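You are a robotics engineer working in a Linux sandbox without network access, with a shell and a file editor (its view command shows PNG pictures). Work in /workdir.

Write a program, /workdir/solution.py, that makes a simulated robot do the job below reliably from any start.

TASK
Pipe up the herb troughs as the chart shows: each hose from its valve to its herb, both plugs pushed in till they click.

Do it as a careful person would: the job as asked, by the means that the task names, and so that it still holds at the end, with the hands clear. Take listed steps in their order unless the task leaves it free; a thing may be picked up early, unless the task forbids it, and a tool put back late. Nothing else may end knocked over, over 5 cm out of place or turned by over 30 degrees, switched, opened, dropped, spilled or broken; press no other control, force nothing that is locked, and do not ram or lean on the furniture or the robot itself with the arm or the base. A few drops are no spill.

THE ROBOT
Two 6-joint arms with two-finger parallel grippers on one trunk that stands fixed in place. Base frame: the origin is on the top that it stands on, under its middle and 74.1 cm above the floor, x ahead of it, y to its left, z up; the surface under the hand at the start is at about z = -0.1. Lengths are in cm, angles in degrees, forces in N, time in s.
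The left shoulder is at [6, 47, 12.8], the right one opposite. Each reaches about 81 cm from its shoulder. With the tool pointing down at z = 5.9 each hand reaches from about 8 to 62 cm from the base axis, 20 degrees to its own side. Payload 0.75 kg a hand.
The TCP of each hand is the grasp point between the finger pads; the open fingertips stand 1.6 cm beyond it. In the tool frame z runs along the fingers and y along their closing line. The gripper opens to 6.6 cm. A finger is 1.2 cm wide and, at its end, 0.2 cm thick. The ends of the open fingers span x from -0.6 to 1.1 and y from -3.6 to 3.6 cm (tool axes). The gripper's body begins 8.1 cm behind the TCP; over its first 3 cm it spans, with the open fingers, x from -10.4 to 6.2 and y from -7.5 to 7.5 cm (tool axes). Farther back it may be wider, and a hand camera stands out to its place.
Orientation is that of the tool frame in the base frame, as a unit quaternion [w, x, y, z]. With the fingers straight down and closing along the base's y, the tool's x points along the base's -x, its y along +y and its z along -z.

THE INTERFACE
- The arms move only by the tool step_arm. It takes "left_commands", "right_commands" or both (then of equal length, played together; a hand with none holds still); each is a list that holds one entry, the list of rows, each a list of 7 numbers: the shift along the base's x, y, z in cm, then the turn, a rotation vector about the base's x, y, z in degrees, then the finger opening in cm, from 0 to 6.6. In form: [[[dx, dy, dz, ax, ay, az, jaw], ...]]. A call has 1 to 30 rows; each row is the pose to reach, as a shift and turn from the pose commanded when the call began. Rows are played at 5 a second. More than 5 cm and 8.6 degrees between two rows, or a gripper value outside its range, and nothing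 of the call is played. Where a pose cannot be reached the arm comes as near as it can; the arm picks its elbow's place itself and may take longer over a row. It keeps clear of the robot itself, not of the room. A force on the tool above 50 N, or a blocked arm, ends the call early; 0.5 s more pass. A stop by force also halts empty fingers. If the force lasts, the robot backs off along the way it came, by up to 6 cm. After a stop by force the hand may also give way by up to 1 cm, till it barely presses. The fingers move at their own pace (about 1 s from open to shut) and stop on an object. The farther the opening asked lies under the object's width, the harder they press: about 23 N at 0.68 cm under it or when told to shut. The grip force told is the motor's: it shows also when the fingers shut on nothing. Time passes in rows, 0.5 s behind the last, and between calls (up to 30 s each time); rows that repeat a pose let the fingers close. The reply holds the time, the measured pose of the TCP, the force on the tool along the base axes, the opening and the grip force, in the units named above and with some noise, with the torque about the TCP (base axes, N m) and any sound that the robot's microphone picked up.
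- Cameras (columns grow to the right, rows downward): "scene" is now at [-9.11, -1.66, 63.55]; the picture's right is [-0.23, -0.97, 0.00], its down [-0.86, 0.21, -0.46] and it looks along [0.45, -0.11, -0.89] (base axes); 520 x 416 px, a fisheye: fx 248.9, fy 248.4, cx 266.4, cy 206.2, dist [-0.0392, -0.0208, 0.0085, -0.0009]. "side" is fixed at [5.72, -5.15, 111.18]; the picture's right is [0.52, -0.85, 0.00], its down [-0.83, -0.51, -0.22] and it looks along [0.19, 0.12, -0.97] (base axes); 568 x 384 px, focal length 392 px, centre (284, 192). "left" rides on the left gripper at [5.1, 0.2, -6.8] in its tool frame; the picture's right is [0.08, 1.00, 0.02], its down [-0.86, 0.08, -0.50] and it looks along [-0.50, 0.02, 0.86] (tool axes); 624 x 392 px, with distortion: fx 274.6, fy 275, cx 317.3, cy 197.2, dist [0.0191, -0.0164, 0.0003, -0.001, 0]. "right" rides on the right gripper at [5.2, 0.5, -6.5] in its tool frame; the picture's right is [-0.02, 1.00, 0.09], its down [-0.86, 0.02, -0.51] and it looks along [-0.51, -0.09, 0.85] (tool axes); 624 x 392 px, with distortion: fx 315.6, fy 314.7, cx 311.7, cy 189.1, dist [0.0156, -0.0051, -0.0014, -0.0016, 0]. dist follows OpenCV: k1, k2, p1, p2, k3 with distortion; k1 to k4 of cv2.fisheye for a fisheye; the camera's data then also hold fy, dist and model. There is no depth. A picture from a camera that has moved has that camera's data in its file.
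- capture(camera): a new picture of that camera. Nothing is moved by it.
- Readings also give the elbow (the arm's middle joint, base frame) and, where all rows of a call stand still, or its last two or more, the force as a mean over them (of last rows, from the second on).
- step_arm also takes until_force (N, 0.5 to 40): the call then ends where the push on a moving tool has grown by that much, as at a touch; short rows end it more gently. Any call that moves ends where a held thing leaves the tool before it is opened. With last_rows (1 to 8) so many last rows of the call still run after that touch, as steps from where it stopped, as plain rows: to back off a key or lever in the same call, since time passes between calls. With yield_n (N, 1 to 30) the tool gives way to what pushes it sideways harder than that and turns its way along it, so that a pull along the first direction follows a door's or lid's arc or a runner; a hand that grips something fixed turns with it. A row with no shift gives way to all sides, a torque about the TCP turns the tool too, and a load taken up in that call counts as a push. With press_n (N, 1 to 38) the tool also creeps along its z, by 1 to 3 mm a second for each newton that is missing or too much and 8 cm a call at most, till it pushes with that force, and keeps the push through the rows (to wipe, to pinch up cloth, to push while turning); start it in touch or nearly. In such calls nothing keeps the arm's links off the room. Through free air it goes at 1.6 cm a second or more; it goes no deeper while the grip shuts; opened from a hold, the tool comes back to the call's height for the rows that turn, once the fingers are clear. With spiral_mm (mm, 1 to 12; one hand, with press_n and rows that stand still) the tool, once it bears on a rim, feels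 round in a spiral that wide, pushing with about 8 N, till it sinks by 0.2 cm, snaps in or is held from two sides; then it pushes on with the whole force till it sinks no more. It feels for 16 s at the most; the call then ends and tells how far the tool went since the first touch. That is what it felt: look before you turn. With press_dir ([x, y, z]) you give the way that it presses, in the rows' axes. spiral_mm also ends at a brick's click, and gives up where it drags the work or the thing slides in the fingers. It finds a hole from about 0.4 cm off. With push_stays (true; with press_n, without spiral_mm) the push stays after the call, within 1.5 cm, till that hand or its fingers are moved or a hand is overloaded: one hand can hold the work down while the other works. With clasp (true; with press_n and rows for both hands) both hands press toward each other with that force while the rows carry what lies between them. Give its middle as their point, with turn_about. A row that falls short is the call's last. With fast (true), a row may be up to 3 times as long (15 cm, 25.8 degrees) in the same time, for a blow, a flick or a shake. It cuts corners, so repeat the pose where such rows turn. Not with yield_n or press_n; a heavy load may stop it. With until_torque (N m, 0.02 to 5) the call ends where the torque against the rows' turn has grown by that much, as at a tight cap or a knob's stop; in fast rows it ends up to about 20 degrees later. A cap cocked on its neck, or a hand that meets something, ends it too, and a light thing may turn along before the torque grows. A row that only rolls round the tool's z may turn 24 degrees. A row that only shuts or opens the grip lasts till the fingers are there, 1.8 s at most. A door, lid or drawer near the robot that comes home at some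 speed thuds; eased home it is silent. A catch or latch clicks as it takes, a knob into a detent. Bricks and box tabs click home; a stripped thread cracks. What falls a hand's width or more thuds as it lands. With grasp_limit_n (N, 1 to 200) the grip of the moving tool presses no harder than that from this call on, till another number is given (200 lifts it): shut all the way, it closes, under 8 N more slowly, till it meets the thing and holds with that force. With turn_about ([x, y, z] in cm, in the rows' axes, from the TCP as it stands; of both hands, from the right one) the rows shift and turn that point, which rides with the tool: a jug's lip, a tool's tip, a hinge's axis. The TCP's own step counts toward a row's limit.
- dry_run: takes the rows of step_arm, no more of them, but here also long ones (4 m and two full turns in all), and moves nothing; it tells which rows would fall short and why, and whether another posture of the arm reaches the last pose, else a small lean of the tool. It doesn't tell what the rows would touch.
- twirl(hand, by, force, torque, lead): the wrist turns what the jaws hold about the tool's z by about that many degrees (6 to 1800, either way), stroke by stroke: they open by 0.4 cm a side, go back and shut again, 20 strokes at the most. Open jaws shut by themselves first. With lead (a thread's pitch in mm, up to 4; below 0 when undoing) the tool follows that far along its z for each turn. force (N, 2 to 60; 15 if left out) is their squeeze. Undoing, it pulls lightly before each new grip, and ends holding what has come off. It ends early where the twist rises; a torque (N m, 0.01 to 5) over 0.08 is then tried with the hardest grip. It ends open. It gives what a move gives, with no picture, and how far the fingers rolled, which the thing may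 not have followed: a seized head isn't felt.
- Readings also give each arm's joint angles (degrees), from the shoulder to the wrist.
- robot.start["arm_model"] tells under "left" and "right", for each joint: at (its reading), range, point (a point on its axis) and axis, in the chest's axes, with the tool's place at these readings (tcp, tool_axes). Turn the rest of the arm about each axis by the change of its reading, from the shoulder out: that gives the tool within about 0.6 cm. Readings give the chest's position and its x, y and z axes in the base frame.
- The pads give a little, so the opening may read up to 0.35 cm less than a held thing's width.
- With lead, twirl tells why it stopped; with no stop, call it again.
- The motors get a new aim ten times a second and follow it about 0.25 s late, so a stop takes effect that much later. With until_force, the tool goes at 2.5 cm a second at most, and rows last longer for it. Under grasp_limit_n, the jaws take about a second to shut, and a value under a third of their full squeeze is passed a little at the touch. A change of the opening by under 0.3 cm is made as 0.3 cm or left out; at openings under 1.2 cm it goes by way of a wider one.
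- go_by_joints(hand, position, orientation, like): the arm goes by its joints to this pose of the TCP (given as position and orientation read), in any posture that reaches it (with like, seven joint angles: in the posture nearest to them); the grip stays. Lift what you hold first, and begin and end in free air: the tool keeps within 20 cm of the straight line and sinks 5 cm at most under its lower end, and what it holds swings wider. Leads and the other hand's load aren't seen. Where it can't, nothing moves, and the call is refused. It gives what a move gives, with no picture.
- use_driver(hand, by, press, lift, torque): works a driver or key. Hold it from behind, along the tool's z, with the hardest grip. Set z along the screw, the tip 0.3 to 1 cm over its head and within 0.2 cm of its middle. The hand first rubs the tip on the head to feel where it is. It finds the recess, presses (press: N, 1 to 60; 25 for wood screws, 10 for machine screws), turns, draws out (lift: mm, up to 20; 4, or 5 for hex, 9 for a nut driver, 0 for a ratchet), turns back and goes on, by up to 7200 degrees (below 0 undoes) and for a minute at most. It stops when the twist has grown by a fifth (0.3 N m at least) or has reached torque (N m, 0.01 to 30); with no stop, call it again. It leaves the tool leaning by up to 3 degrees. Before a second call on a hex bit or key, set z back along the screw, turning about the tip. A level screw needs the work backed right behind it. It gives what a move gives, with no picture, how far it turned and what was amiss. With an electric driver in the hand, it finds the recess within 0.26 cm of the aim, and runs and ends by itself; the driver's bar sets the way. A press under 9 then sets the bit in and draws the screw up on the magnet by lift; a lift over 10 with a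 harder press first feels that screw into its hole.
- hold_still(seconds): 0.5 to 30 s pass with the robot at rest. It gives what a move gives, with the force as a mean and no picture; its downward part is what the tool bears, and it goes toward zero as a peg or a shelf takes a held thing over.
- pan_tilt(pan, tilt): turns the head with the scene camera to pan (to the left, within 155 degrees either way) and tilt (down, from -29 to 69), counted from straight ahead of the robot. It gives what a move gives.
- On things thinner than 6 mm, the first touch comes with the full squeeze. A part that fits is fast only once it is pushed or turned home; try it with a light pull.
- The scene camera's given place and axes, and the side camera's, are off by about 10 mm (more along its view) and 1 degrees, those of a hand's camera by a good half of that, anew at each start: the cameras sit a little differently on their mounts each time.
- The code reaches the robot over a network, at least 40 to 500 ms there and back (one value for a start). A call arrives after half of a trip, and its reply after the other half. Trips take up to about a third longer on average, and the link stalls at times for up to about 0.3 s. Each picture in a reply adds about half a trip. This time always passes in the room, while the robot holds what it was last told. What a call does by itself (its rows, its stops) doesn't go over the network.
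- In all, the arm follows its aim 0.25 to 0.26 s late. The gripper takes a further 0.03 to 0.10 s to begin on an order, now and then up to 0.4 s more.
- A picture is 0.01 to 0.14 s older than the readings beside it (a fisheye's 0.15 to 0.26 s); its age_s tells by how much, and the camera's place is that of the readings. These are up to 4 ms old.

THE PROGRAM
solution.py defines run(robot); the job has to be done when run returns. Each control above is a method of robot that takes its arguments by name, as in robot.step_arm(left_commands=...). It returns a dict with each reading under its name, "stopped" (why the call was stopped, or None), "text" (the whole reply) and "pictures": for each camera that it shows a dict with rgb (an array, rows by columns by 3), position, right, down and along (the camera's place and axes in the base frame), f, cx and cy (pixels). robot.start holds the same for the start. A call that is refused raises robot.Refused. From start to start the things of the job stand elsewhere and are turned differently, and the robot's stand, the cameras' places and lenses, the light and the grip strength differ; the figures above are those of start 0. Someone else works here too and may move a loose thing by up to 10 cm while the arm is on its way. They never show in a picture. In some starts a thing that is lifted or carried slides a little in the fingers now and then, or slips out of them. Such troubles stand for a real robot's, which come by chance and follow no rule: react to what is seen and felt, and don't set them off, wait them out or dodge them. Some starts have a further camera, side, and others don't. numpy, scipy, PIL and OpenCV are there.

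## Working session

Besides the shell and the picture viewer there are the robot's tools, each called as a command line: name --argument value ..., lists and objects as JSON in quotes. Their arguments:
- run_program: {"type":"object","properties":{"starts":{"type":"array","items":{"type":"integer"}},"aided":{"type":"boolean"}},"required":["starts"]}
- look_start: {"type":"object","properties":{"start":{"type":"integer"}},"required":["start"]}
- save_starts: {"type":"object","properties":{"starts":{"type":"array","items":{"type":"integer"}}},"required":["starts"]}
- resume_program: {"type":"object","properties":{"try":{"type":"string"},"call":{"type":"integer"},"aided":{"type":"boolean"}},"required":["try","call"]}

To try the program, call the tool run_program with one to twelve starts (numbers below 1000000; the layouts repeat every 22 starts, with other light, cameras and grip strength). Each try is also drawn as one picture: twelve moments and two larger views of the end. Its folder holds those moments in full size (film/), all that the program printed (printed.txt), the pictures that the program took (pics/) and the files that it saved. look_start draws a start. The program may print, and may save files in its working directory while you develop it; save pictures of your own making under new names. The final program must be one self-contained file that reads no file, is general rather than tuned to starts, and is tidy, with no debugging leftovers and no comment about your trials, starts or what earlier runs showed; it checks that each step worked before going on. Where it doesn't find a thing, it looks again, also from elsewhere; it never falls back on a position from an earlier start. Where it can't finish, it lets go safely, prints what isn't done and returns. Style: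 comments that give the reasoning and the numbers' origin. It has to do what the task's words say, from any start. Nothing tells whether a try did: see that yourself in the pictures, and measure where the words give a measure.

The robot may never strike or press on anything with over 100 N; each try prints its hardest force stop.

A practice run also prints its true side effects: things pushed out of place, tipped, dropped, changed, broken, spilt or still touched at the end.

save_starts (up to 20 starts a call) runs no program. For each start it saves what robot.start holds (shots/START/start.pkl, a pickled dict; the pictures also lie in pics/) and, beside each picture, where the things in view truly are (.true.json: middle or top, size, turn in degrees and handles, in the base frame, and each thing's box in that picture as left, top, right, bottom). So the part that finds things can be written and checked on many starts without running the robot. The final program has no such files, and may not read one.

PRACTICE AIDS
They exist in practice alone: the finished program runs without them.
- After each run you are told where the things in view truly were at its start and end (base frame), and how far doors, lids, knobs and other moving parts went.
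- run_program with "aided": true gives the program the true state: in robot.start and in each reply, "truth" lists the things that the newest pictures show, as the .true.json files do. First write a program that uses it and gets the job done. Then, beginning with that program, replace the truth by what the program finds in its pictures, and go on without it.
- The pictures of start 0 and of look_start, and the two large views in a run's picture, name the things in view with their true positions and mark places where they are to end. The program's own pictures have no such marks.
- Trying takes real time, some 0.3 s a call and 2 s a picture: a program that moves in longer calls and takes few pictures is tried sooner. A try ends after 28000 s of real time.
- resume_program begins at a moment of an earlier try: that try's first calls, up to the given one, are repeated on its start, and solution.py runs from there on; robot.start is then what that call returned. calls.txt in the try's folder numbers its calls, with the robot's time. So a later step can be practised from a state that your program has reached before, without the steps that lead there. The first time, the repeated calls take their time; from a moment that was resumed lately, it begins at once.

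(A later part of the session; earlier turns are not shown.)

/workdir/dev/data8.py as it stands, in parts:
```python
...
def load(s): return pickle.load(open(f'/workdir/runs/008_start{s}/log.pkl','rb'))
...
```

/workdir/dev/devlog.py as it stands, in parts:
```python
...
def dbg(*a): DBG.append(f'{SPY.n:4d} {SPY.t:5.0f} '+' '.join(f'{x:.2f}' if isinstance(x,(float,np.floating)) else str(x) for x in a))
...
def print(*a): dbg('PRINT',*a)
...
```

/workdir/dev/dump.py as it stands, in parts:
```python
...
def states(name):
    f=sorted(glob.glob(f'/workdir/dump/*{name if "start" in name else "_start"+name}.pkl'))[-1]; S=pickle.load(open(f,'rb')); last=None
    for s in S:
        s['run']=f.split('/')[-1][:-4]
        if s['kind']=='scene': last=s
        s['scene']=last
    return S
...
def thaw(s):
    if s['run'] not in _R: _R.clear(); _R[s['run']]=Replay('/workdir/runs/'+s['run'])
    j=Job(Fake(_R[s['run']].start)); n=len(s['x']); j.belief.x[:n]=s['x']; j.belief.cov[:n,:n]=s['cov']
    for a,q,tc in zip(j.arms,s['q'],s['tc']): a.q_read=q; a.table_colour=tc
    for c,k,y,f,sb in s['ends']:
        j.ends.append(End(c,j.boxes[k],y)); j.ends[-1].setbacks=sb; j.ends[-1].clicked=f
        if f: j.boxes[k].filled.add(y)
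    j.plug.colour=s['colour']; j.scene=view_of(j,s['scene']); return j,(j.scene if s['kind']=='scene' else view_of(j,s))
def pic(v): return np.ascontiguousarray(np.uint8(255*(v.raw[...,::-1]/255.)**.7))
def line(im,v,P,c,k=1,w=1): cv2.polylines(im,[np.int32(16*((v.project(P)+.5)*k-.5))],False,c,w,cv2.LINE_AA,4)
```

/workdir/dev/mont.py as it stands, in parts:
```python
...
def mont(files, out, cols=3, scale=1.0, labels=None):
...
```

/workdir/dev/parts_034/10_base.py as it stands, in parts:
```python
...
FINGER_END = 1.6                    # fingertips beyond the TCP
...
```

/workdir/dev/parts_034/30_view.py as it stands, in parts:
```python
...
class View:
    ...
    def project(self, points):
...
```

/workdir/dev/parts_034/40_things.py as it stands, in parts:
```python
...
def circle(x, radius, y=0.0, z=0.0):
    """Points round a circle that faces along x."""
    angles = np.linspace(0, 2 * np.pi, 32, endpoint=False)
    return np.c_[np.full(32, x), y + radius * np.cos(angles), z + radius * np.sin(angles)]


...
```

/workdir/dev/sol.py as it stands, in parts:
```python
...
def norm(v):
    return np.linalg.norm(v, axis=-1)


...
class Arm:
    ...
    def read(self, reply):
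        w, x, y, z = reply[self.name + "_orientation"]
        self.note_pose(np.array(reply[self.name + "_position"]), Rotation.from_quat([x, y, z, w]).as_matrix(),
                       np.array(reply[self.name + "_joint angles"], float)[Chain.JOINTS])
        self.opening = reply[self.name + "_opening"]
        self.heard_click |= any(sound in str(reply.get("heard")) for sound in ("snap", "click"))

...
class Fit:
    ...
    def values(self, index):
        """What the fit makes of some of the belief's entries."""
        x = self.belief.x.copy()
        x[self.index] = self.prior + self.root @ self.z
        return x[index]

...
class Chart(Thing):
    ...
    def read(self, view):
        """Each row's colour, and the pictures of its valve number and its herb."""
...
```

```bash
cd /workdir/dev && cat > o_pull.py <<'E'
from dump import *
ims=[]
for a in sys.argv[1:]:
    r,n=a.split('@'); s=[s for s in states(r) if s['kind']=='pull' and s['n']==int(n)][0]; j,v=thaw(s); im=pic(v)
    line(im,v,s['path'][0],(0,255,0))
    if s['r']:
        P=np.array([p+FINGER_END*rot[:,2] for p,rot in s['r'][1:]]); P[:,2]+=.4; line(im,v,P,(0,0,255)); cv2.circle(im,v.project(P[0]).astype(int),7,(0,0,255),1)
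    c=v.project(j.plug.place).astype(int); x0=np.clip(c[0]-190,0,624-380); ims.append(im[:290,x0:x0+380])
mont(ims,'/workdir/view/a.png',4,1.2,sys.argv[1:])
E
python3 o_pull.py 36@693 38@670 38@711 40@388 40@714 42@585 41@651 31@750
```

```text
(no output)
```

View /workdir/view/a.png

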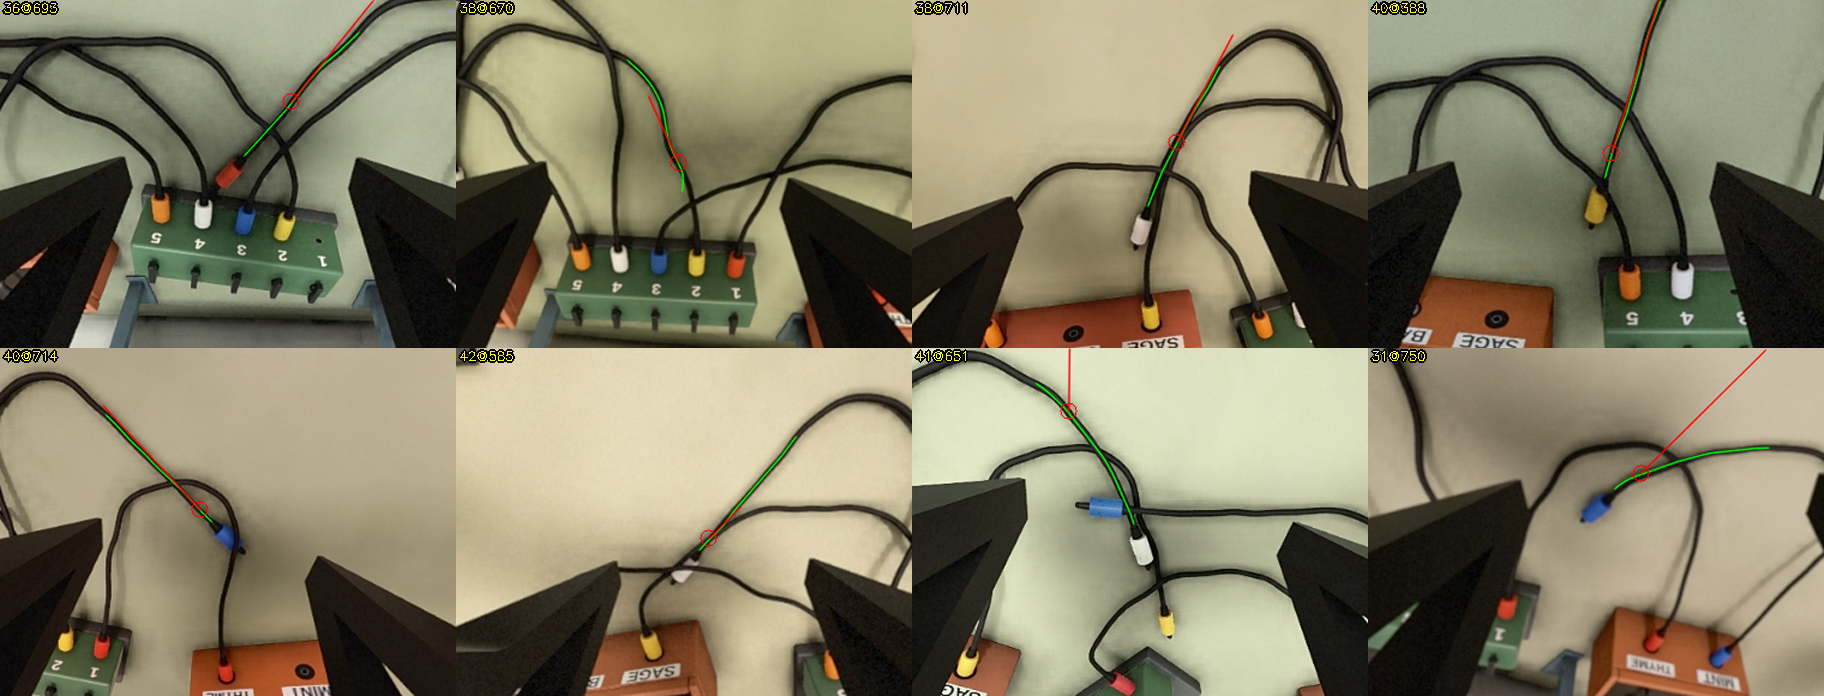

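```bash
cd /workdir/dev && cat > o_wrist.py <<'E'
import sys,glob,pickle,re,numpy as np
from sol import *
np.set_printoptions(suppress=True,linewidth=200,precision=1)
def fw(o,a):
    w,x,y,z=o[a+'_orientation']; R=Rotation.from_quat([x,y,z,w]).as_matrix(); F=np.array(o[a+'_contact_force']); M=100*np.array(o[a+'_moment'])
    return np.cross(M+np.cross(20*R[:,2],F),R[:,2])/21,R
if __name__=='__main__':
  for d in sorted(glob.glob('/workdir/runs/034_*')):
    L=pickle.load(open(d+'/log.pkl','rb'))['log']; T=open(d+'/dbg.txt').read()
    free=[norm(fw(e['o'],list(e['kw'])[0].split('_')[0])[0]) for e in L[:50] if e['call']=='step_arm']
    out=[]
    for m in re.finditer(r"(\d+) +\d+  PULL .*\('(\w+)'",T):
        n,a=int(m[1]),m[2]
        ks=[e for e in L[n:n+14] if e['call']=='step_arm' and list(e['kw'].values())[0][0][0][6]==0]
        if len(ks)>1: out.append(f"{n}:{norm(fw(ks[1]['o'],a)[0]):.1f}")
    car=[]
    for m in re.finditer(r"(\d+) +\d+  CONNECT",T):
        e=L[int(m[1])]
        if e['call']=='step_arm': car.append(norm(fw(e['o'],list(e['kw'])[0].split('_')[0])[0]))
    print(d[-2:],'free',np.percentile(free,[50,100]),'pulls',*out[:8],'carry',np.array(car)[:12])
E
python3 o_wrist.py
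```

```text
27 free [ 5.1 15.8] pulls 619:2.7 carry [13.3  6.   9.  15.3 13.7  8.9  8.8  7.4 12.6  7.1]
29 free [ 6.9 17.5] pulls 482:2.3 579:1.4 carry [12.2  7.  13.6 12.7 10.1 13.5 12.  14.2 11.5  6.9]
30 free [ 8.6 17.2] pulls 203:0.1 429:3.1 584:6.0 carry [ 6.5 12.5  6.9  8.7  9.5 11.6 12.6  9.4 10.6 12.3]
32 free [ 7.5 18.9] pulls 165:3.0 346:3.2 414:1.3 carry [ 7.2 11.5 12.2  7.9  7.6 12.  11.1  3.9 13.6  7.1]
34 free [ 7.  18.1] pulls 267:1.4 581:32.1 carry [ 3.3 12.1  8.4 13.6 11.1  9.  15.7 11.9  4.1 10.3]
36 free [ 7.7 15.9] pulls 179:2.1 275:1.1 339:0.7 418:1.1 485:1.7 693:15.3 carry [11.2  7.8 11.2  6.7 10.   8.4 13.9 10.2  9.3  9.7]
37 free [ 7.5 16.8] pulls 418:0.4 714:1.0 carry [ 8.4 14.8 13.7  7.   7.4 13.8  9.2 13.  12.4  2.1  1.4  1.7]
38 free [ 4.1 16.6] pulls 276:1.9 670:10.0 711:11.7 carry [10.9  8.2  7.  13.3 12.4  9.3  8.8  8.2  8.3  7.8]
40 free [ 6.2 17.6] pulls 175:0.7 252:2.7 388:17.2 598:1.6 675:2.1 714:13.1 carry [ 8.8 11.7  9.7 13.5  9.8  9.2  6.5 10.8 12.6  6.9]
41 free [ 7. 16.] pulls 350:5.9 651:4.7 695:1.1 carry [ 9.8 12.3  9.5 11.5  7.6 10.3  7.8  9. ]
42 free [ 6.1 15.8] pulls 168:1.2 585:1.7 727:3.3 855:9.7 carry [12.8  8.7 11.9  6.3  6.   8.3  8.6  9.5 10.1  8.3  9.2 10.4]
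43 free [ 6.3 15.4] pulls 230:4.2 497:1.9 carry [ 5.1 10.2 10.8 11.4 10.3  7.9 11.2 11.4  8.1 11.5]
```

```bash
cd /workdir && wc -l parts/*.py && ls dev runs | head -200
```

```text
  101 parts/10_base.py
  235 parts/20_arm.py
  361 parts/30_view.py
  323 parts/40_things.py
  144 parts/50_plan.py
  769 parts/60_job.py
 1933 total
dev:
aid.py
an1.py
an_col.py
b.sh
ba.pkl
ba.py
base0.py
base1.py
blob.py
blob_39_283.py
build.sh
bx.py
cal_box.py
cal_finger.py
cal_fp.py
calib8.py
cam0.py
collect.py
collect2.py
crop.py
d.sh
data8.py
devlog.py
dry.pkl
dump.py
ed.py
ev.py
fake.py
fits.pkl
ins.py
kfit.py
lay.py
lay2.py
layouts.pkl
mont.py
multi.sh
mv.py
mv2.py
o_box.py
o_dry.py
o_dump.py
o_ins.py
o_noway.py
o_ord.py
o_plan.py
o_plugfit.py
o_pull.py
o_r2.py
o_reach.py
o_route.py
o_top.py
o_trace.py
o_wrist.py
parts_023
parts_025
parts_032
parts_034
pic.py
plugs.pkl
pp.py
replay.py
scenes.py
sight.pkl
slide.py
sol.py
sol025.py
state.py
stiff.py
sum.py
t_ctl.py
t_dry.py
t_hand.py
t_ins.py
t_ins2.py
t_ins3.py
t_job.py
t_k.py
t_x.py
t_x1.py
top22.pkl
top24.pkl
top28.pkl
top33.pkl
top35.pkl
top39.pkl
tr.py
truths.py
ways.py
x.py
x.sh
xo.sh

runs:
002_start1
004_start1
005_start1
005_start3
006_start1
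007_start1
008_start0
008_start11
008_start13
008_start17
008_start2
008_start4
008_start6
008_start9
009_start2
010_start2
011_start2
011_start24
011_start46
012_start2
013_start24
013_start46
014_start46
015_start24
015_start46
015_start68
016_start24
017_start24
018_start24
018_start46
019_start24
019_start90
020_start24
021_start24
021_start26
021_start28
021_start31
022_start24
022_start31
023_start22
023_start28
023_start31
023_start33
023_start35
023_start39
024_start22
025_start22
025_start28
025_start39
026_x39
027_x39
028_x39
029_x39
030_x39
031_x39
032_x39
033_start22
033_start23
033_start25
033_start31
033_start35
033_start39
034_start27
034_start29
034_start30
034_start32
034_start34
034_start36
034_start37
034_start38
034_start40
034_start41
034_start42
034_start43
```

```bash
cd /workdir && cat parts/60_job.py | head -520
```

```text
# ---------------------------------------------------------------------------
# Looking round
# ---------------------------------------------------------------------------
class End:
    """One of the ten connections to make."""

    def __init__(self, colour, box, y):
        self.colour, self.box, self.y = colour, box, y
        self.clicked = False
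        self.pulled = False     # its plug has just been pulled clear by the hose
        self.setbacks = self.misses = 0

    def __str__(self):
        return f"the {self.colour} plug at the {self.box.name}"

    @property
    def filled(self):
        return self.y in self.box.filled

    def seat(self, depth=SEATED):
        """Where the barrel's middle is when the spigot's end is that deep in the socket."""
        return self.box.world([depth - TIP - FACE, self.y, SOCKET_Z])

    def aim(self, depth):
        """Where to steer the spigot's end (in, left, up); after a miss, a little off."""
        return np.r_[depth, [(0, 0), (0, 0.15), (0, -0.15), (0.15, 0), (-0.15, 0)][self.misses % 5]]


class Site:
    """The robot at its table, and what it knows about the things there."""

    def __init__(self, robot):
        self.robot, self.belief = robot, Belief()
        self.arms = [Arm(robot, name, self.belief) for name in ("left", "right")]
        self.head = self.belief.add(0, CAMERA_ERROR)
        self.troughs = [Box(self.belief, "long trough", 11.79, (7.59, 0.0, -7.59)),
                        Box(self.belief, "short trough", 8.51, (4.28, -4.28))]
        self.block = Box(self.belief, "valve block", 9.59, (7.62, 3.81, 0.0, -3.81, -7.62))
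        self.boxes = [*self.troughs, self.block]
        self.chart, self.plug = Chart(self.belief), Plug(self.belief)
        self.planner = Planner(self.boxes, self.chart, self.plug)
        self.ends, self.scene = [], None

    @staticmethod
    def rest_pose(arm, tilt=10):
        """High and to the side, out of the scene camera's and the other arm's way."""
        return np.array([32.0, 38.0 * arm.side, 28.0]), attitude(0, tilt)

    def park(self, arm):
        for _ in range(4):
            try:
                p, rot = arm.pose()
                if norm(p - self.rest_pose(arm)[0]) > 4:
                    if p[2] < self.belief.table + 4:
                        arm.move(*backed(p, rot))
                    self.planner.go(arm, self.rest_pose(arm))
                    arm.anchor()
                return
            except Setback:     # it is close to something: back off, and try from there
                with contextlib.suppress(Setback):
                    arm.command([(arm.aim[0] - 3 * arm.aim[1][:, 2] + [-1, 0, 1], arm.aim[1])])
        raise Setback(f"the {arm.name} arm cannot get clear")

    def use(self, arm):
        """Only one arm works at a time."""
        self.park(self.arms[arm is self.arms[0]])
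        return arm

    def nearer_arm(self, place):
        return self.arms[int(place[1] < 0)]

    def find_fingers(self, arm):
        """Swings the arm aside above all things, and learns how its camera sits,
        from the fingertips against the table."""
        arm.move(*self.rest_pose(arm), via=[(arm.pose()[0] * [1, 1, 0] + 28 * UP, arm.pose()[1])])
        arm.anchor()
        for jaw in (JAW_OPEN, JAW):
            arm.set_jaw(jaw)
            for tilt in (-15, -25, -5):
                arm.move(*self.rest_pose(arm, tilt))
                if learn(arm.look(), Fingers(arm), met=0.8):
                    break
        arm.move(*self.rest_pose(arm))

    def table_top(self, view):
        """The scene picture's pixels in which something may stand on the table."""
        origin, axes = self.chart.frame()
        along = np.linspace(-57, 57, 9)
        outline = np.vstack([cuboid([3 - origin[0]], along, [-Chart.RAISED]), cuboid([12], along, [-6])])
        board = self.chart.world(cuboid([0], np.linspace(-22, 22, 5), [0, 31]))
        return view.fill(origin + outline @ turn([0, 0, yaw_of(axes[:, 0])]).T) & ~view.fill(board, 1)

    def open_ground(self, view):
        """The pixels in which a loose plug may lie."""
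        allowed = ~view.hidden if view.arm else self.table_top(view)
        parts = [box.world(part) for box in self.boxes for part in box.bulk]
        parts += [self.chart.world(cuboid([0, 12], [15 * side, 19.5 * side], [-13.5, 0])) for side in (1, -1)]
        parts += [end.seat() + 1.15 * Plug.BARREL @ end.box.frame()[1].T for end in self.ends if end.filled]
        for corners in parts:
            if ((corners - view.p) @ view.rot[:, 2]).min() > 1:
                allowed = allowed & ~view.fill(corners, 2)
        return allowed

    def look_over(self):
        """Takes a scene picture with the arms out of the way, and finds anew
        whatever is not where it was. Tells whether chart and boxes all show."""
        for arm in self.arms:
            self.park(arm)
        view = self.scene = View(self.robot.capture(camera="scene")["pictures"]["scene"], self.belief, self.head)
        if Fit(view, self.chart).met < 0.6 and not self.chart.locate(view):
            return False
        allowed, found = self.table_top(view), []
        for box in self.boxes:
            found.append(box.locate(view, allowed))
            allowed &= ~view.fill(box.world(np.vstack(box.bulk)), 1)
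        return all(found)

    def aim_camera(self, arm, point, yaw, tilt, distance):
        """Brings a point into the picture's upper half, where no finger is, as nearly
        from the given direction as the arm can manage. Tells whether it could."""
        sight = arm.camera[0] + distance * unit(np.array([-0.33, 0.0, 1.0]))
        options = []
        for change in cuboid([0, -15, 15, -35, 35, -60, 60], [0, -10, 10, -20, 22, -35], [0]):
            rot = attitude(yaw + change[0], tilt + change[1])
            goal = point - rot @ sight, rot
            options.append((self.planner.rate(arm, [goal]) + norm(change / [30, 15, 1]), goal))
        for cost, goal in cheapest(options)[:6]:
            via = self.planner.route(arm, goal)
            if via is not None:
                self.use(arm).move(*goal, via=via)
                return True
        return False

    def survey(self, arm, box):
        """Measures a box from several sides, which also calibrates the arm, and reads its labels."""
        found = 0
        for y, yaw, tilt, distance in [(0, 0, 35, 26), (3, 15, 42, 20), (-3, -15, 30, 20),
                                       (0, 0, 45, 30), (6, 0, 35, 22), (-6, 0, 35, 22)]:
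            if self.aim_camera(arm, box.world([-FACE, y, LABEL_Z]), box.yaw + yaw, tilt, distance):
                view = arm.look()
                if learn(view, box, met=0.7, seen=45):
                    box.read_labels(view)
                    found += 1
            if found >= 3 and len(box.labels) == len(box.sockets):
                return
        if not found or len(box.labels) < len(box.sockets):
            raise Setback(f"the labels on the {box.name} cannot be read")

    def prepare(self):
        """Finds the chart and the boxes, and works out which plug goes where."""
        for arm in self.arms:
            if self.scene is None:
                self.find_fingers(arm)
        for pan, tilt in ((0, 52), (-12, 47), (12, 57)):    # each shows the chart and the whole table
            self.robot.pan_tilt(pan=pan, tilt=tilt)
            self.robot.hold_still(seconds=0.5)              # the fisheye's pictures lag
            if self.look_over():
                break
        else:
            raise Setback("the chart and the boxes are not all to be seen")
        colours, digits, words = self.chart.read(self.scene)
        for arm, box in itertools.product(self.arms, self.boxes):
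            if box is self.block or arm is self.nearer_arm(box.frame()[0]):
                self.survey(arm, box)
        # The chart's numbers and words are matched with those on the boxes as pictures.
        for prints, boxes in ((digits, [self.block]), (words, self.troughs)):
            sockets = [(box, y) for box in boxes for y in box.sockets]
            likeness = [[printed @ box.labels[y] for box, y in sockets] for printed in prints]
            matches = linear_sum_assignment(likeness, maximize=True)[1]
            self.ends += [End(colour, *sockets[k]) for colour, k in zip(colours, matches)]

    def clutter(self, places, yaw):
        """How much lies where the fingers come down beside a plug, from 0 to 1."""
        beside = cuboid(np.linspace(-1.5, 1.5, 5), [-1.8, -1.3, 1.3, 1.8], [0]) @ turn([0, 0, yaw]).T
        shade = self.scene.sample(self.scene.rgb.min(axis=2), places[..., None, :] + beside)
        return ramp(shade, 0.8, 0.4).mean(axis=-1)

    def inspect(self, arm, colour, place):
        """Measures the plug that was sighted at place from above. Returns that
        picture, or None if the plug is not there."""
        if not self.aim_camera(arm, place, 0, 0, 21):
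            return None
        view = arm.look()
        ground = self.open_ground(view)
        plugs = find_plugs(view, colour, ground & view.fill(place + cuboid([-4, 4], [-4, 4], [0])))
        for at, yaw in sorted(plugs, key=lambda plug: norm(plug[0] - place)):
            guesses = []
            # A hose across it can mislead, and its ends look alike but for the hose.
            for more in (0, 180, 45, -135, -45, 135, 90, -90):
                self.plug.expect(colour, at, yaw + more)
                fit = Fit(view, self.plug)
                x, y, z, way, _ = fit.values(self.plug.pose)
                middle = view.on_level(view.project([x, y, z + self.belief.table]), at[2])[0]
                guesses.append((fit.met + 0.3 * trace_hose(view, ground, middle, way, 3)[1].mean(), way))
                if len(guesses) > 1 and max(guesses)[0] > 1.1:
                    break
            self.plug.expect(colour, at, max(guesses)[1])
            if learn(view, self.plug, met=0.4):
                return view
        return None

    def search(self, end):
        """Goes over the table with the hands' cameras, for a plug that the scene
        camera does not show. Returns its picture from above."""
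        spots = cuboid([14, 28, 41, 52], [-38, -12, 12, 38], [self.belief.table])
        for spot in spots[np.argsort(norm(spots - end.seat(-8)))]:
            arm = self.nearer_arm(spot)
            if self.aim_camera(arm, spot, 0, 0, 30):
                view = arm.look_wide()
                for place, _ in find_plugs(view, end.colour, self.open_ground(view)):
                    view = self.inspect(arm, end.colour, place)
                    if view:
                        return view
        raise Setback("the plug is nowhere to be seen")

    def measure_depth(self, end):
        """How deep a plug is in the socket, seen from above; None if none is there."""
        for yaw, tilt in ((0, 12), (25, 25), (-25, 25)):
            arms = sorted(self.arms, key=lambda arm: arm is not self.nearer_arm(end.seat(-10)))
            arm = next((arm for arm in arms if self.aim_camera(arm, end.seat(), end.box.yaw + yaw, tilt, 18)), None)
            if arm is None:
                continue
            view = arm.look()
            self.belief.loosen(end.box.pose, [0.1, 0.1, 0.5])
            learn(view, end.box, met=0.5)
            self.plug.expect(end.colour, end.seat(), end.box.yaw, (0.3, 0.3, 0.15, 3, 3))
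            if learn(view, self.plug, met=0.5):
                # A picture tells distance poorly, but the socket's height is known.
                at = view.on_level(view.project(self.plug.place), end.seat()[2])[0]
                return (at - end.seat(0)) @ heading(end.box.yaw)
        return None


# ---------------------------------------------------------------------------
# Taking plugs up and putting them down
# ---------------------------------------------------------------------------
class Handling(Site):
    STANDOFF = -4.0     # the spigot's depth at which a carry ends

    def __init__(self, robot):
        super().__init__(robot)
        self.approaches = {}

    def neighbours(self, end):
        """The connections that are within a finger's reach of this one."""
        return [other for other in self.ends if other.box is end.box and 0 < abs(other.y - end.y) < 5]

    def approach(self, arm, end, tilt):
        """(strain, roll, lift) of the best way to a socket with a grip of that tilt.
        Rolling the hand about the plug brings the wrist nearer to the shoulder, or
        away from a neighbour. It needs 10 degrees either way to twist, better 20."""
        def pose(roll, depth=SEATED, lift=0.0):
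            return grip_pose(end.seat(depth) + lift * UP, end.box.yaw, tilt, roll)

        key = arm, end, tilt, *np.round(end.seat()), *(other.filled for other in self.neighbours(end))
        if key not in self.approaches:
            rolls = np.arange(-60, 61, 10)
            seated = np.array([self.planner.rate(arm, [pose(roll)]) for roll in rolls])
            costs = (ndimage.maximum_filter(seated, 3) + 0.3 * ndimage.maximum_filter(seated.clip(0, 4), 5)
                     + (rolls / 30) ** 2)
            options = [(cost + extra + 0.5 * self.planner.rate(arm, [pose(roll, self.STANDOFF, lift), pose(roll)]), roll, lift)
                       for cost, roll in cheapest(zip(costs[1:-1], rolls[1:-1]))[:3] for lift, extra in ((CARRY, 0), (0.7, 0.7))]
            self.approaches[key] = min(options, default=(np.inf, 0, 0))
        return self.approaches[key]

    def grip_strain(self, arm, place, yaw, tilt):
        p, rot = grip_pose(place, yaw, tilt)
        return self.planner.rate(arm, [(p - back * heading(yaw) + lift * UP, rot) for back, lift in ((4, 8), (2, 3), (0, 0))])

    def grips_for(self, end):
        """(strain, arm, tilt) of the grips that serve for pushing the plug in, the easiest first.
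        At 35 degrees the camera sights well along the plug, and the fingers still clear the table."""
        grips = itertools.product(self.arms, (35, 28, 42, 22, 17, 48))
        return cheapest((self.approach(arm, end, tilt)[0] + ((tilt - 35) / 14) ** 2
                         + norm(end.seat() - arm.shoulder) / 30, arm, tilt) for arm, tilt in grips)

    def plan(self, end, place, yaw):
        """(arm, tilt) of a grip that serves both for picking the plug up and for pushing it in.
        A strained arm shakes the box, so it had better hand the plug over to the other."""
        grips = self.grips_for(end)
        options = [(strain + self.grip_strain(arm, place, yaw, tilt), arm, tilt)
                   for strain, arm, tilt in grips if strain < grips[0][0] + 2.5 + 3 * int(end.setbacks)]
        return next((option[1:] for option in cheapest(options)), None)

    def hindrance(self, end):
        """By how much the plug, once it is in, would strain the way to the free sockets beside it."""
        def strain():
            return sum(min([20] + [grip[0] for grip in self.grips_for(other)]) for other in free)

        free = [other for other in self.neighbours(end) if not other.filled]
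        end.box.filled.add(end.y)
        hindered = strain()
        end.box.filled.discard(end.y)
        return hindered - strain()

    def any_grip(self, place, yaw):
        """(arm, tilt) of a grip that at least serves to lay the plug down elsewhere."""
        grips = itertools.product(self.arms, (20, 10, 0, 30, -15, 45, -30))
        options = [(self.grip_strain(arm, place, yaw, tilt) + abs(tilt - 15) / 20, arm, tilt) for arm, tilt in grips]
        return next((option[1:] for option in cheapest(options)), None)

    def in_the_way(self, view):
        """The pixels that show hoses, or plugs other than the inspected one."""
        black = (view.rgb.max(axis=2) < 0.33) & ~view.masks[self.plug.colour]
        for part in (Plug.SPIGOT, Plug.SLEEVE):
            black &= ~view.fill(self.plug.world(part), 2)
        coloured = np.any([view.masks[colour] for colour in COLOURS if colour != "white"], axis=0)
        return (black | coloured & ~view.fill(self.plug.world(Plug.BARREL), 4)) & self.open_ground(view)

    def way_in(self, view):
        """(crowding, run_up, draw_back, crossed) for the inspected plug: how much hose (cm
        across) lies where the fingers best come down, how far behind the plug that is,
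        how far the plug must be drawn back to get it out from under a hose, and whether
        one crosses behind the fingers. Hoses over the plug's front can be pushed off;
        one behind it would shove the plug away."""
        along, across = np.arange(-4.5, 3.3, 0.25), np.arange(-1.6, 1.65, 0.1)
        spots = self.plug.place + cuboid(along, across, [0]) @ turn([0, 0, yaw_of(self.plug.way)]).T
        taken = 0.1 * view.sample(self.in_the_way(view), spots).reshape(len(along), -1)
        foreign = np.maximum(taken.sum(axis=1) - 0.1 - 0.65 * (along < -2), 0)      # less its own hose
        crowding = foreign + taken[:, abs(across) > 0.85].sum(axis=1)
        options = [(crowding[abs(along + back) < 1].mean(), back) for back in np.arange(0, 2.6, 0.5)]
        crowding, run_up = min(options, key=lambda option: option[0] + 0.06 * option[1])
        crossings = along[(foreign > 0.15) & (along > -run_up)]
        crossed = 0.25 * foreign[along <= -run_up].sum() > 0.5      # a whole crossing covers 1 square cm
        return crowding, run_up, 3.5 - crossings.min() if len(crossings) else 0.0, crossed

    def is_in_loop(self, place):
        """Whether a hose that is connected at both ends may reach there; the longest measures 49 cm."""
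        spans = [[norm(end.seat(-3) - place) for end in self.ends if end.colour == colour and end.filled] for colour in COLOURS]
        return any(len(span) == 2 and sum(span) < 49 for span in spans)

    def follow_plug(self, view):
        """Measures the lying plug again; the fingers may have stirred it through a hose."""
        if not self.plug.follow(view, [0.03, 0.03, 0.01, 1, 0.5], [0.8, 0.6, 0.05, 8, 3], met=0.4):
            raise Setback("the plug has moved")

    def check_grip(self, view, slip=1.0):
        """Measures how the plug sits in the fingers; it may have slid."""
        drift = slip * np.array([0.08, 0.02, 0.08, 1.5, 3])
        if view.arm.opening < 1.0 or not self.plug.follow(view, drift, [0.3, 0.05, 0.3, 2, 10], met=0.5):
            raise Setback("the plug is not to be seen in the fingers")
        self.plug.hide(view)

    def grip_is_sound(self):
        """The pads reach under the plug's axis, and stop short of its front."""
        (place, axes), (p, rot) = self.plug.frame(), self.plug.arm.pose()
        toe, heel = (p + np.array([[-0.4, 0, FINGER_END], [0.6, 0, FINGER_END]]) @ rot.T - place) @ axes
        return (toe[2] + heel[2]) / 2 < -0.03 and toe[0] < 1.4 and heel[0] > -1.1

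    def grip(self, arm, tilt, run_up=0.0, roll=0.0):
        """Steers the fingers round the inspected plug by the hand's camera, and shuts them."""
        def pose(back=0.0, lift=0.0):
            at, yaw = self.plug.place, yaw_of(self.plug.way)
            at[2] = max(at[2], self.belief.table + BODY_R - 0.35)   # the table is known to about 3 mm
            return grip_pose(at - back * heading(yaw) + lift * UP, yaw, tilt, roll, np.clip(pitch_of(self.plug.way), -15, 8))

        self.planner.go(self.use(arm), pose(run_up + 4, 8))
        for back, lift in ((1.5, 4), (0.6, 1.8)):
            self.follow_plug(arm.look())
            arm.move(*pose(run_up + back, lift), pace=0.5)
        self.follow_plug(arm.look())
        arm.settle(*pose(run_up + 0.5, 1.5))
        if run_up:
            arm.move(*pose(0.3, 0.2), via=[pose(run_up, 0.3)], pace=0.25, push=GENTLY)
            self.follow_plug(arm.look())
        for _ in range(3):
            arm.move(*pose(), pace=0.25, push=GENTLY)
            self.follow_plug(arm.look())
            if (abs(arm.pose()[0] - pose()[0]) < [0.25, 0.25, 0.1]).all():
                break
        if norm(arm.pose()[0] - pose()[0]) > 0.7:
            raise Setback("the fingers do not get round the plug")
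        arm.set_jaw(0)
        self.plug.take(arm)
        if not 1.0 < arm.opening < 1.6:     # the barrel reads about 1.25 cm
            raise Setback("the fingers did not shut on the plug alone")

    def lift(self, arm, draw_back):
        p, rot = arm.pose()
        p = p - draw_back * heading(yaw_of(self.plug.way))
        arm.move(p + 2.5 * UP, rot, via=[(p + 0.4 * UP, rot)], pace=0.5)
        self.check_grip(arm.look())
        if not self.grip_is_sound():
            raise Setback("the plug sits badly in the fingers")
        arm.move(p + (SOCKET_Z + CARRY - BODY_R) * UP, rot)

    def plug_pose(self, place, yaw, roll=0.0):
        """The hand's pose that brings the held plug there, level."""
        (at, axes), (p, rot) = self.plug.frame(), self.plug.arm.pose()
        change = turn([0, 0, yaw]) @ turn([roll, 0, 0]) @ square_up(axes).T
        return place + change @ (p - at), change @ rot

    def let_go(self, arm):
        with contextlib.suppress(Setback):
            arm.move(*arm.pose(), push=GENTLY)      # ease off first, or the hand would jump
        self.plug.arm = None
        arm.set_jaw(JAW)

    def spot_cost(self, spots, yaw):
        """How ill places suit a plug: near things, among hoses, or with its hose
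        taut, which would turn it. The shortest hose spans 26 cm with ease."""
        taut = np.maximum(self.planner.span(spots) - 26, 0)
        return 40 * (ramp(self.planner.gaps(spots), 8, 2) + self.clutter(spots, yaw)) + 3 * taut

    def carry_to_free_spot(self, arm, end):
        """Brings the held plug over a spot from which it can be taken for its socket."""
        here, options, drops = self.plug.place, [], []
        spots = here * [1, 1, 0] + cuboid(range(-24, 25, 3), range(-24, 25, 3), [self.belief.table + BODY_R])
        taker = next((grip[1] for grip in self.grips_for(end)), arm)
        far = np.maximum(norm(spots - taker.shoulder) - 54, 0)      # nearer, it can take a plug that points any way ahead
        for aside in (0, -35, 35):
            yaw = end.box.yaw / 2 + aside
            costs = (self.spot_cost(spots, yaw) + 40 * self.clutter(spots, yaw + 90) + abs(aside) / 12 + far
                     + 0.4 * norm(spots - end.seat(-12)) + 0.3 * norm(spots - here))
            options += zip(costs, spots, itertools.repeat(yaw))
        for cost, spot, yaw in cheapest(options)[:150]:
            # Coming in forwards straightens the hose behind the plug.
            poses = [self.plug_pose(spot - back * heading(yaw) + lift * UP, yaw) for back, lift in ((5, 7), (0, 3), (0, 0))]
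            if len(drops) < 12 and self.planner.rate(arm, poses) < 4 and self.plan(end, spot, yaw):
                # Let go, the plug may swing by some 30 degrees.
                drops.append((cost + sum(8 for swing in (-30, 30) if not self.plan(end, spot, yaw + swing)), *poses[:2]))
        for _, above, low in cheapest(drops):
            via = self.planner.route(arm, above)
            if via is not None:
                return arm.move(*low, via=[*via, above])

    def lay_down(self, arm, end):
        """Puts the held plug on the table, and lets go."""
        with contextlib.suppress(Setback):
            if arm.opening > 0.8 and self.plug.place[2] > self.belief.table + 3.8:
                self.carry_to_free_spot(arm, end)
        with contextlib.suppress(Setback):
            p, rot = arm.pose()
            low = np.r_[p[:2], min(p[2], self.belief.table + 1.8)], rot
            if arm.opening > 0.8 and self.planner.rate(arm, [low]) < np.inf:
                arm.move(*low, pace=0.5, push=GENTLY)
        self.let_go(arm)

    def hose_grips(self, view):
        """(cost, place, yaw) of the places where the inspected plug's hose lies free."""
        ground = self.open_ground(view)
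        path, black = trace_hose(view, ground, self.plug.place, yaw_of(self.plug.way), 12)
        free = ground & ~self.in_the_way(view)
        beside = cuboid(np.linspace(-1.2, 1.2, 7), [-1.6, -1.25, -0.9, -0.6, 0.6, 0.9, 1.25, 1.6], [0])
        grips = []
        for k in range(3, len(path) - 2):
            yaw = yaw_of(path[k - 2] - path[k + 2])
            crowding = 1 - view.sample(free, path[k] + beside @ turn([0, 0, yaw]).T).mean()
            if crowding < 0.06 and black[k - 1:k + 2].min() > 0.5 and black[:k].mean() > 0.5:
                grips.append((60 * crowding + 0.2 * k, path[k], yaw))
        return cheapest(grips)

    def plan_pull(self, view, end):
        """(arm, the hand's pose on the hose, its pose after the pull), or None."""
        def hand(place, yaw, tilt):
            # The fingertips are to touch the table, which is known to about 3 mm.
            rot = attitude(yaw, tilt)
            return np.r_[place[:2], self.belief.table - 0.15 + 0.6 * abs(rot[2, 0])] - FINGER_END * rot[:, 2], rot

        options = []
        for cost, place, yaw in self.hose_grips(view)[::2]:
            holds = cheapest((self.planner.rate(arm, [backed(*hand(place, yaw + flip, tilt), 7), hand(place, yaw + flip, tilt)])
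                              + abs(tilt) / 15 + (arm is not view.arm), arm, flip, tilt)
                             for arm, flip, tilt in itertools.product(self.arms, (0, 180), (0, 20, -20, 40)))
            for (strain, *hold), length, bend in itertools.product(holds[:2], (4, 6, 8, 11, 14), (0, -25, 25, -50, 50, -75, 75)):
                goal = place - length * heading(yaw + bend)
                # The plug trails after the hand.
                trail = yaw_of(self.plug.place - goal)
                spot = goal + norm(self.plug.place - place) * heading(trail) + 0.3 * UP
                passing = self.clutter(np.linspace(place, goal, 6), yaw + bend).mean()
                options.append((cost + strain + self.spot_cost(spot[None], trail)[0] + 10 * passing + 0.2 * length
                                + abs(bend) / 40, hold, place, yaw, goal, trail, spot))
        pulls = []
        for cost, (arm, flip, tilt), place, yaw, goal, trail, spot in cheapest(options)[:150]:
            first, last = hand(place, yaw + flip, tilt), hand(goal, trail + flip, tilt)
            if len(pulls) < 12 and self.planner.rate(arm, [first, *between([first, last], 3, 20)]) < 6:
                pulls.append((cost + 8 * (self.plan(end, spot, trail) is None), arm, first, last))
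        return next((pull[1:] for pull in cheapest(pulls)), None)

    def pull_clear(self, arm, end):
        """Draws the inspected plug onto open ground by its hose; tells whether a way was found."""
        at, behind = self.plug.place, self.plug.place - 8 * heading(yaw_of(self.plug.way))
        if not self.aim_camera(arm, np.array([min(at[0], behind[0]), (at[1] + behind[1]) / 2, at[2]]), 0, 0, 26):
            return False
        view = arm.look_wide()
        learn(view, self.plug, met=0.4)
        pull = self.plan_pull(view, end)
        if pull is None:
            return False
        arm, (p0, r0), (p1, r1) = pull
        self.planner.go(self.use(arm), backed(p0, r0, 7))
        arm.settle(*backed(p0, r0, 2))
        arm.move(p0, r0, pace=0.25, push=GENTLY)
        arm.set_jaw(0)
        try:
            if arm.opening < 0.7:       # else there are two hoses between the fingers
                arm.move(p1 + 0.7 * UP, r1, via=[(p0 + 1.2 * UP, r0), (p1 + 1.2 * UP, r1)], pace=0.3, push=GENTLY)
        finally:
            arm.set_jaw(JAW)
        return True


# ---------------------------------------------------------------------------
# Pushing plugs in, and the job as a whole
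# ---------------------------------------------------------------------------
class Job(Handling):
    PATIENCE = 8        # setbacks after which a plug is given up
    SIGHT_ERROR = 0.08 * UP     # a spigot in its socket is measured that much above it

    def sight_socket(self, arm, end, slip=0.4, shove=0.02):
        """Measures plug and box in one picture; the box may have been shoved by so
        many cm. Returns whether it was made out, and the spigot's end from the
        socket's mouth (in, left, up)."""
        view = arm.look()
        self.check_grip(view, slip)
        seen = end.box.follow(view, shove * np.array([1, 1, 5]), [0.5, 0.5, 2.5], met=0.55)
        return seen, (self.plug.world([TIP, 0, 0]) - end.seat(TIP)) @ turn([0, 0, end.box.yaw]) - self.SIGHT_ERROR

    def tip_pose(self, end, tip, roll):
        """The hand's pose that brings the spigot's end there, pointing into the socket."""
```

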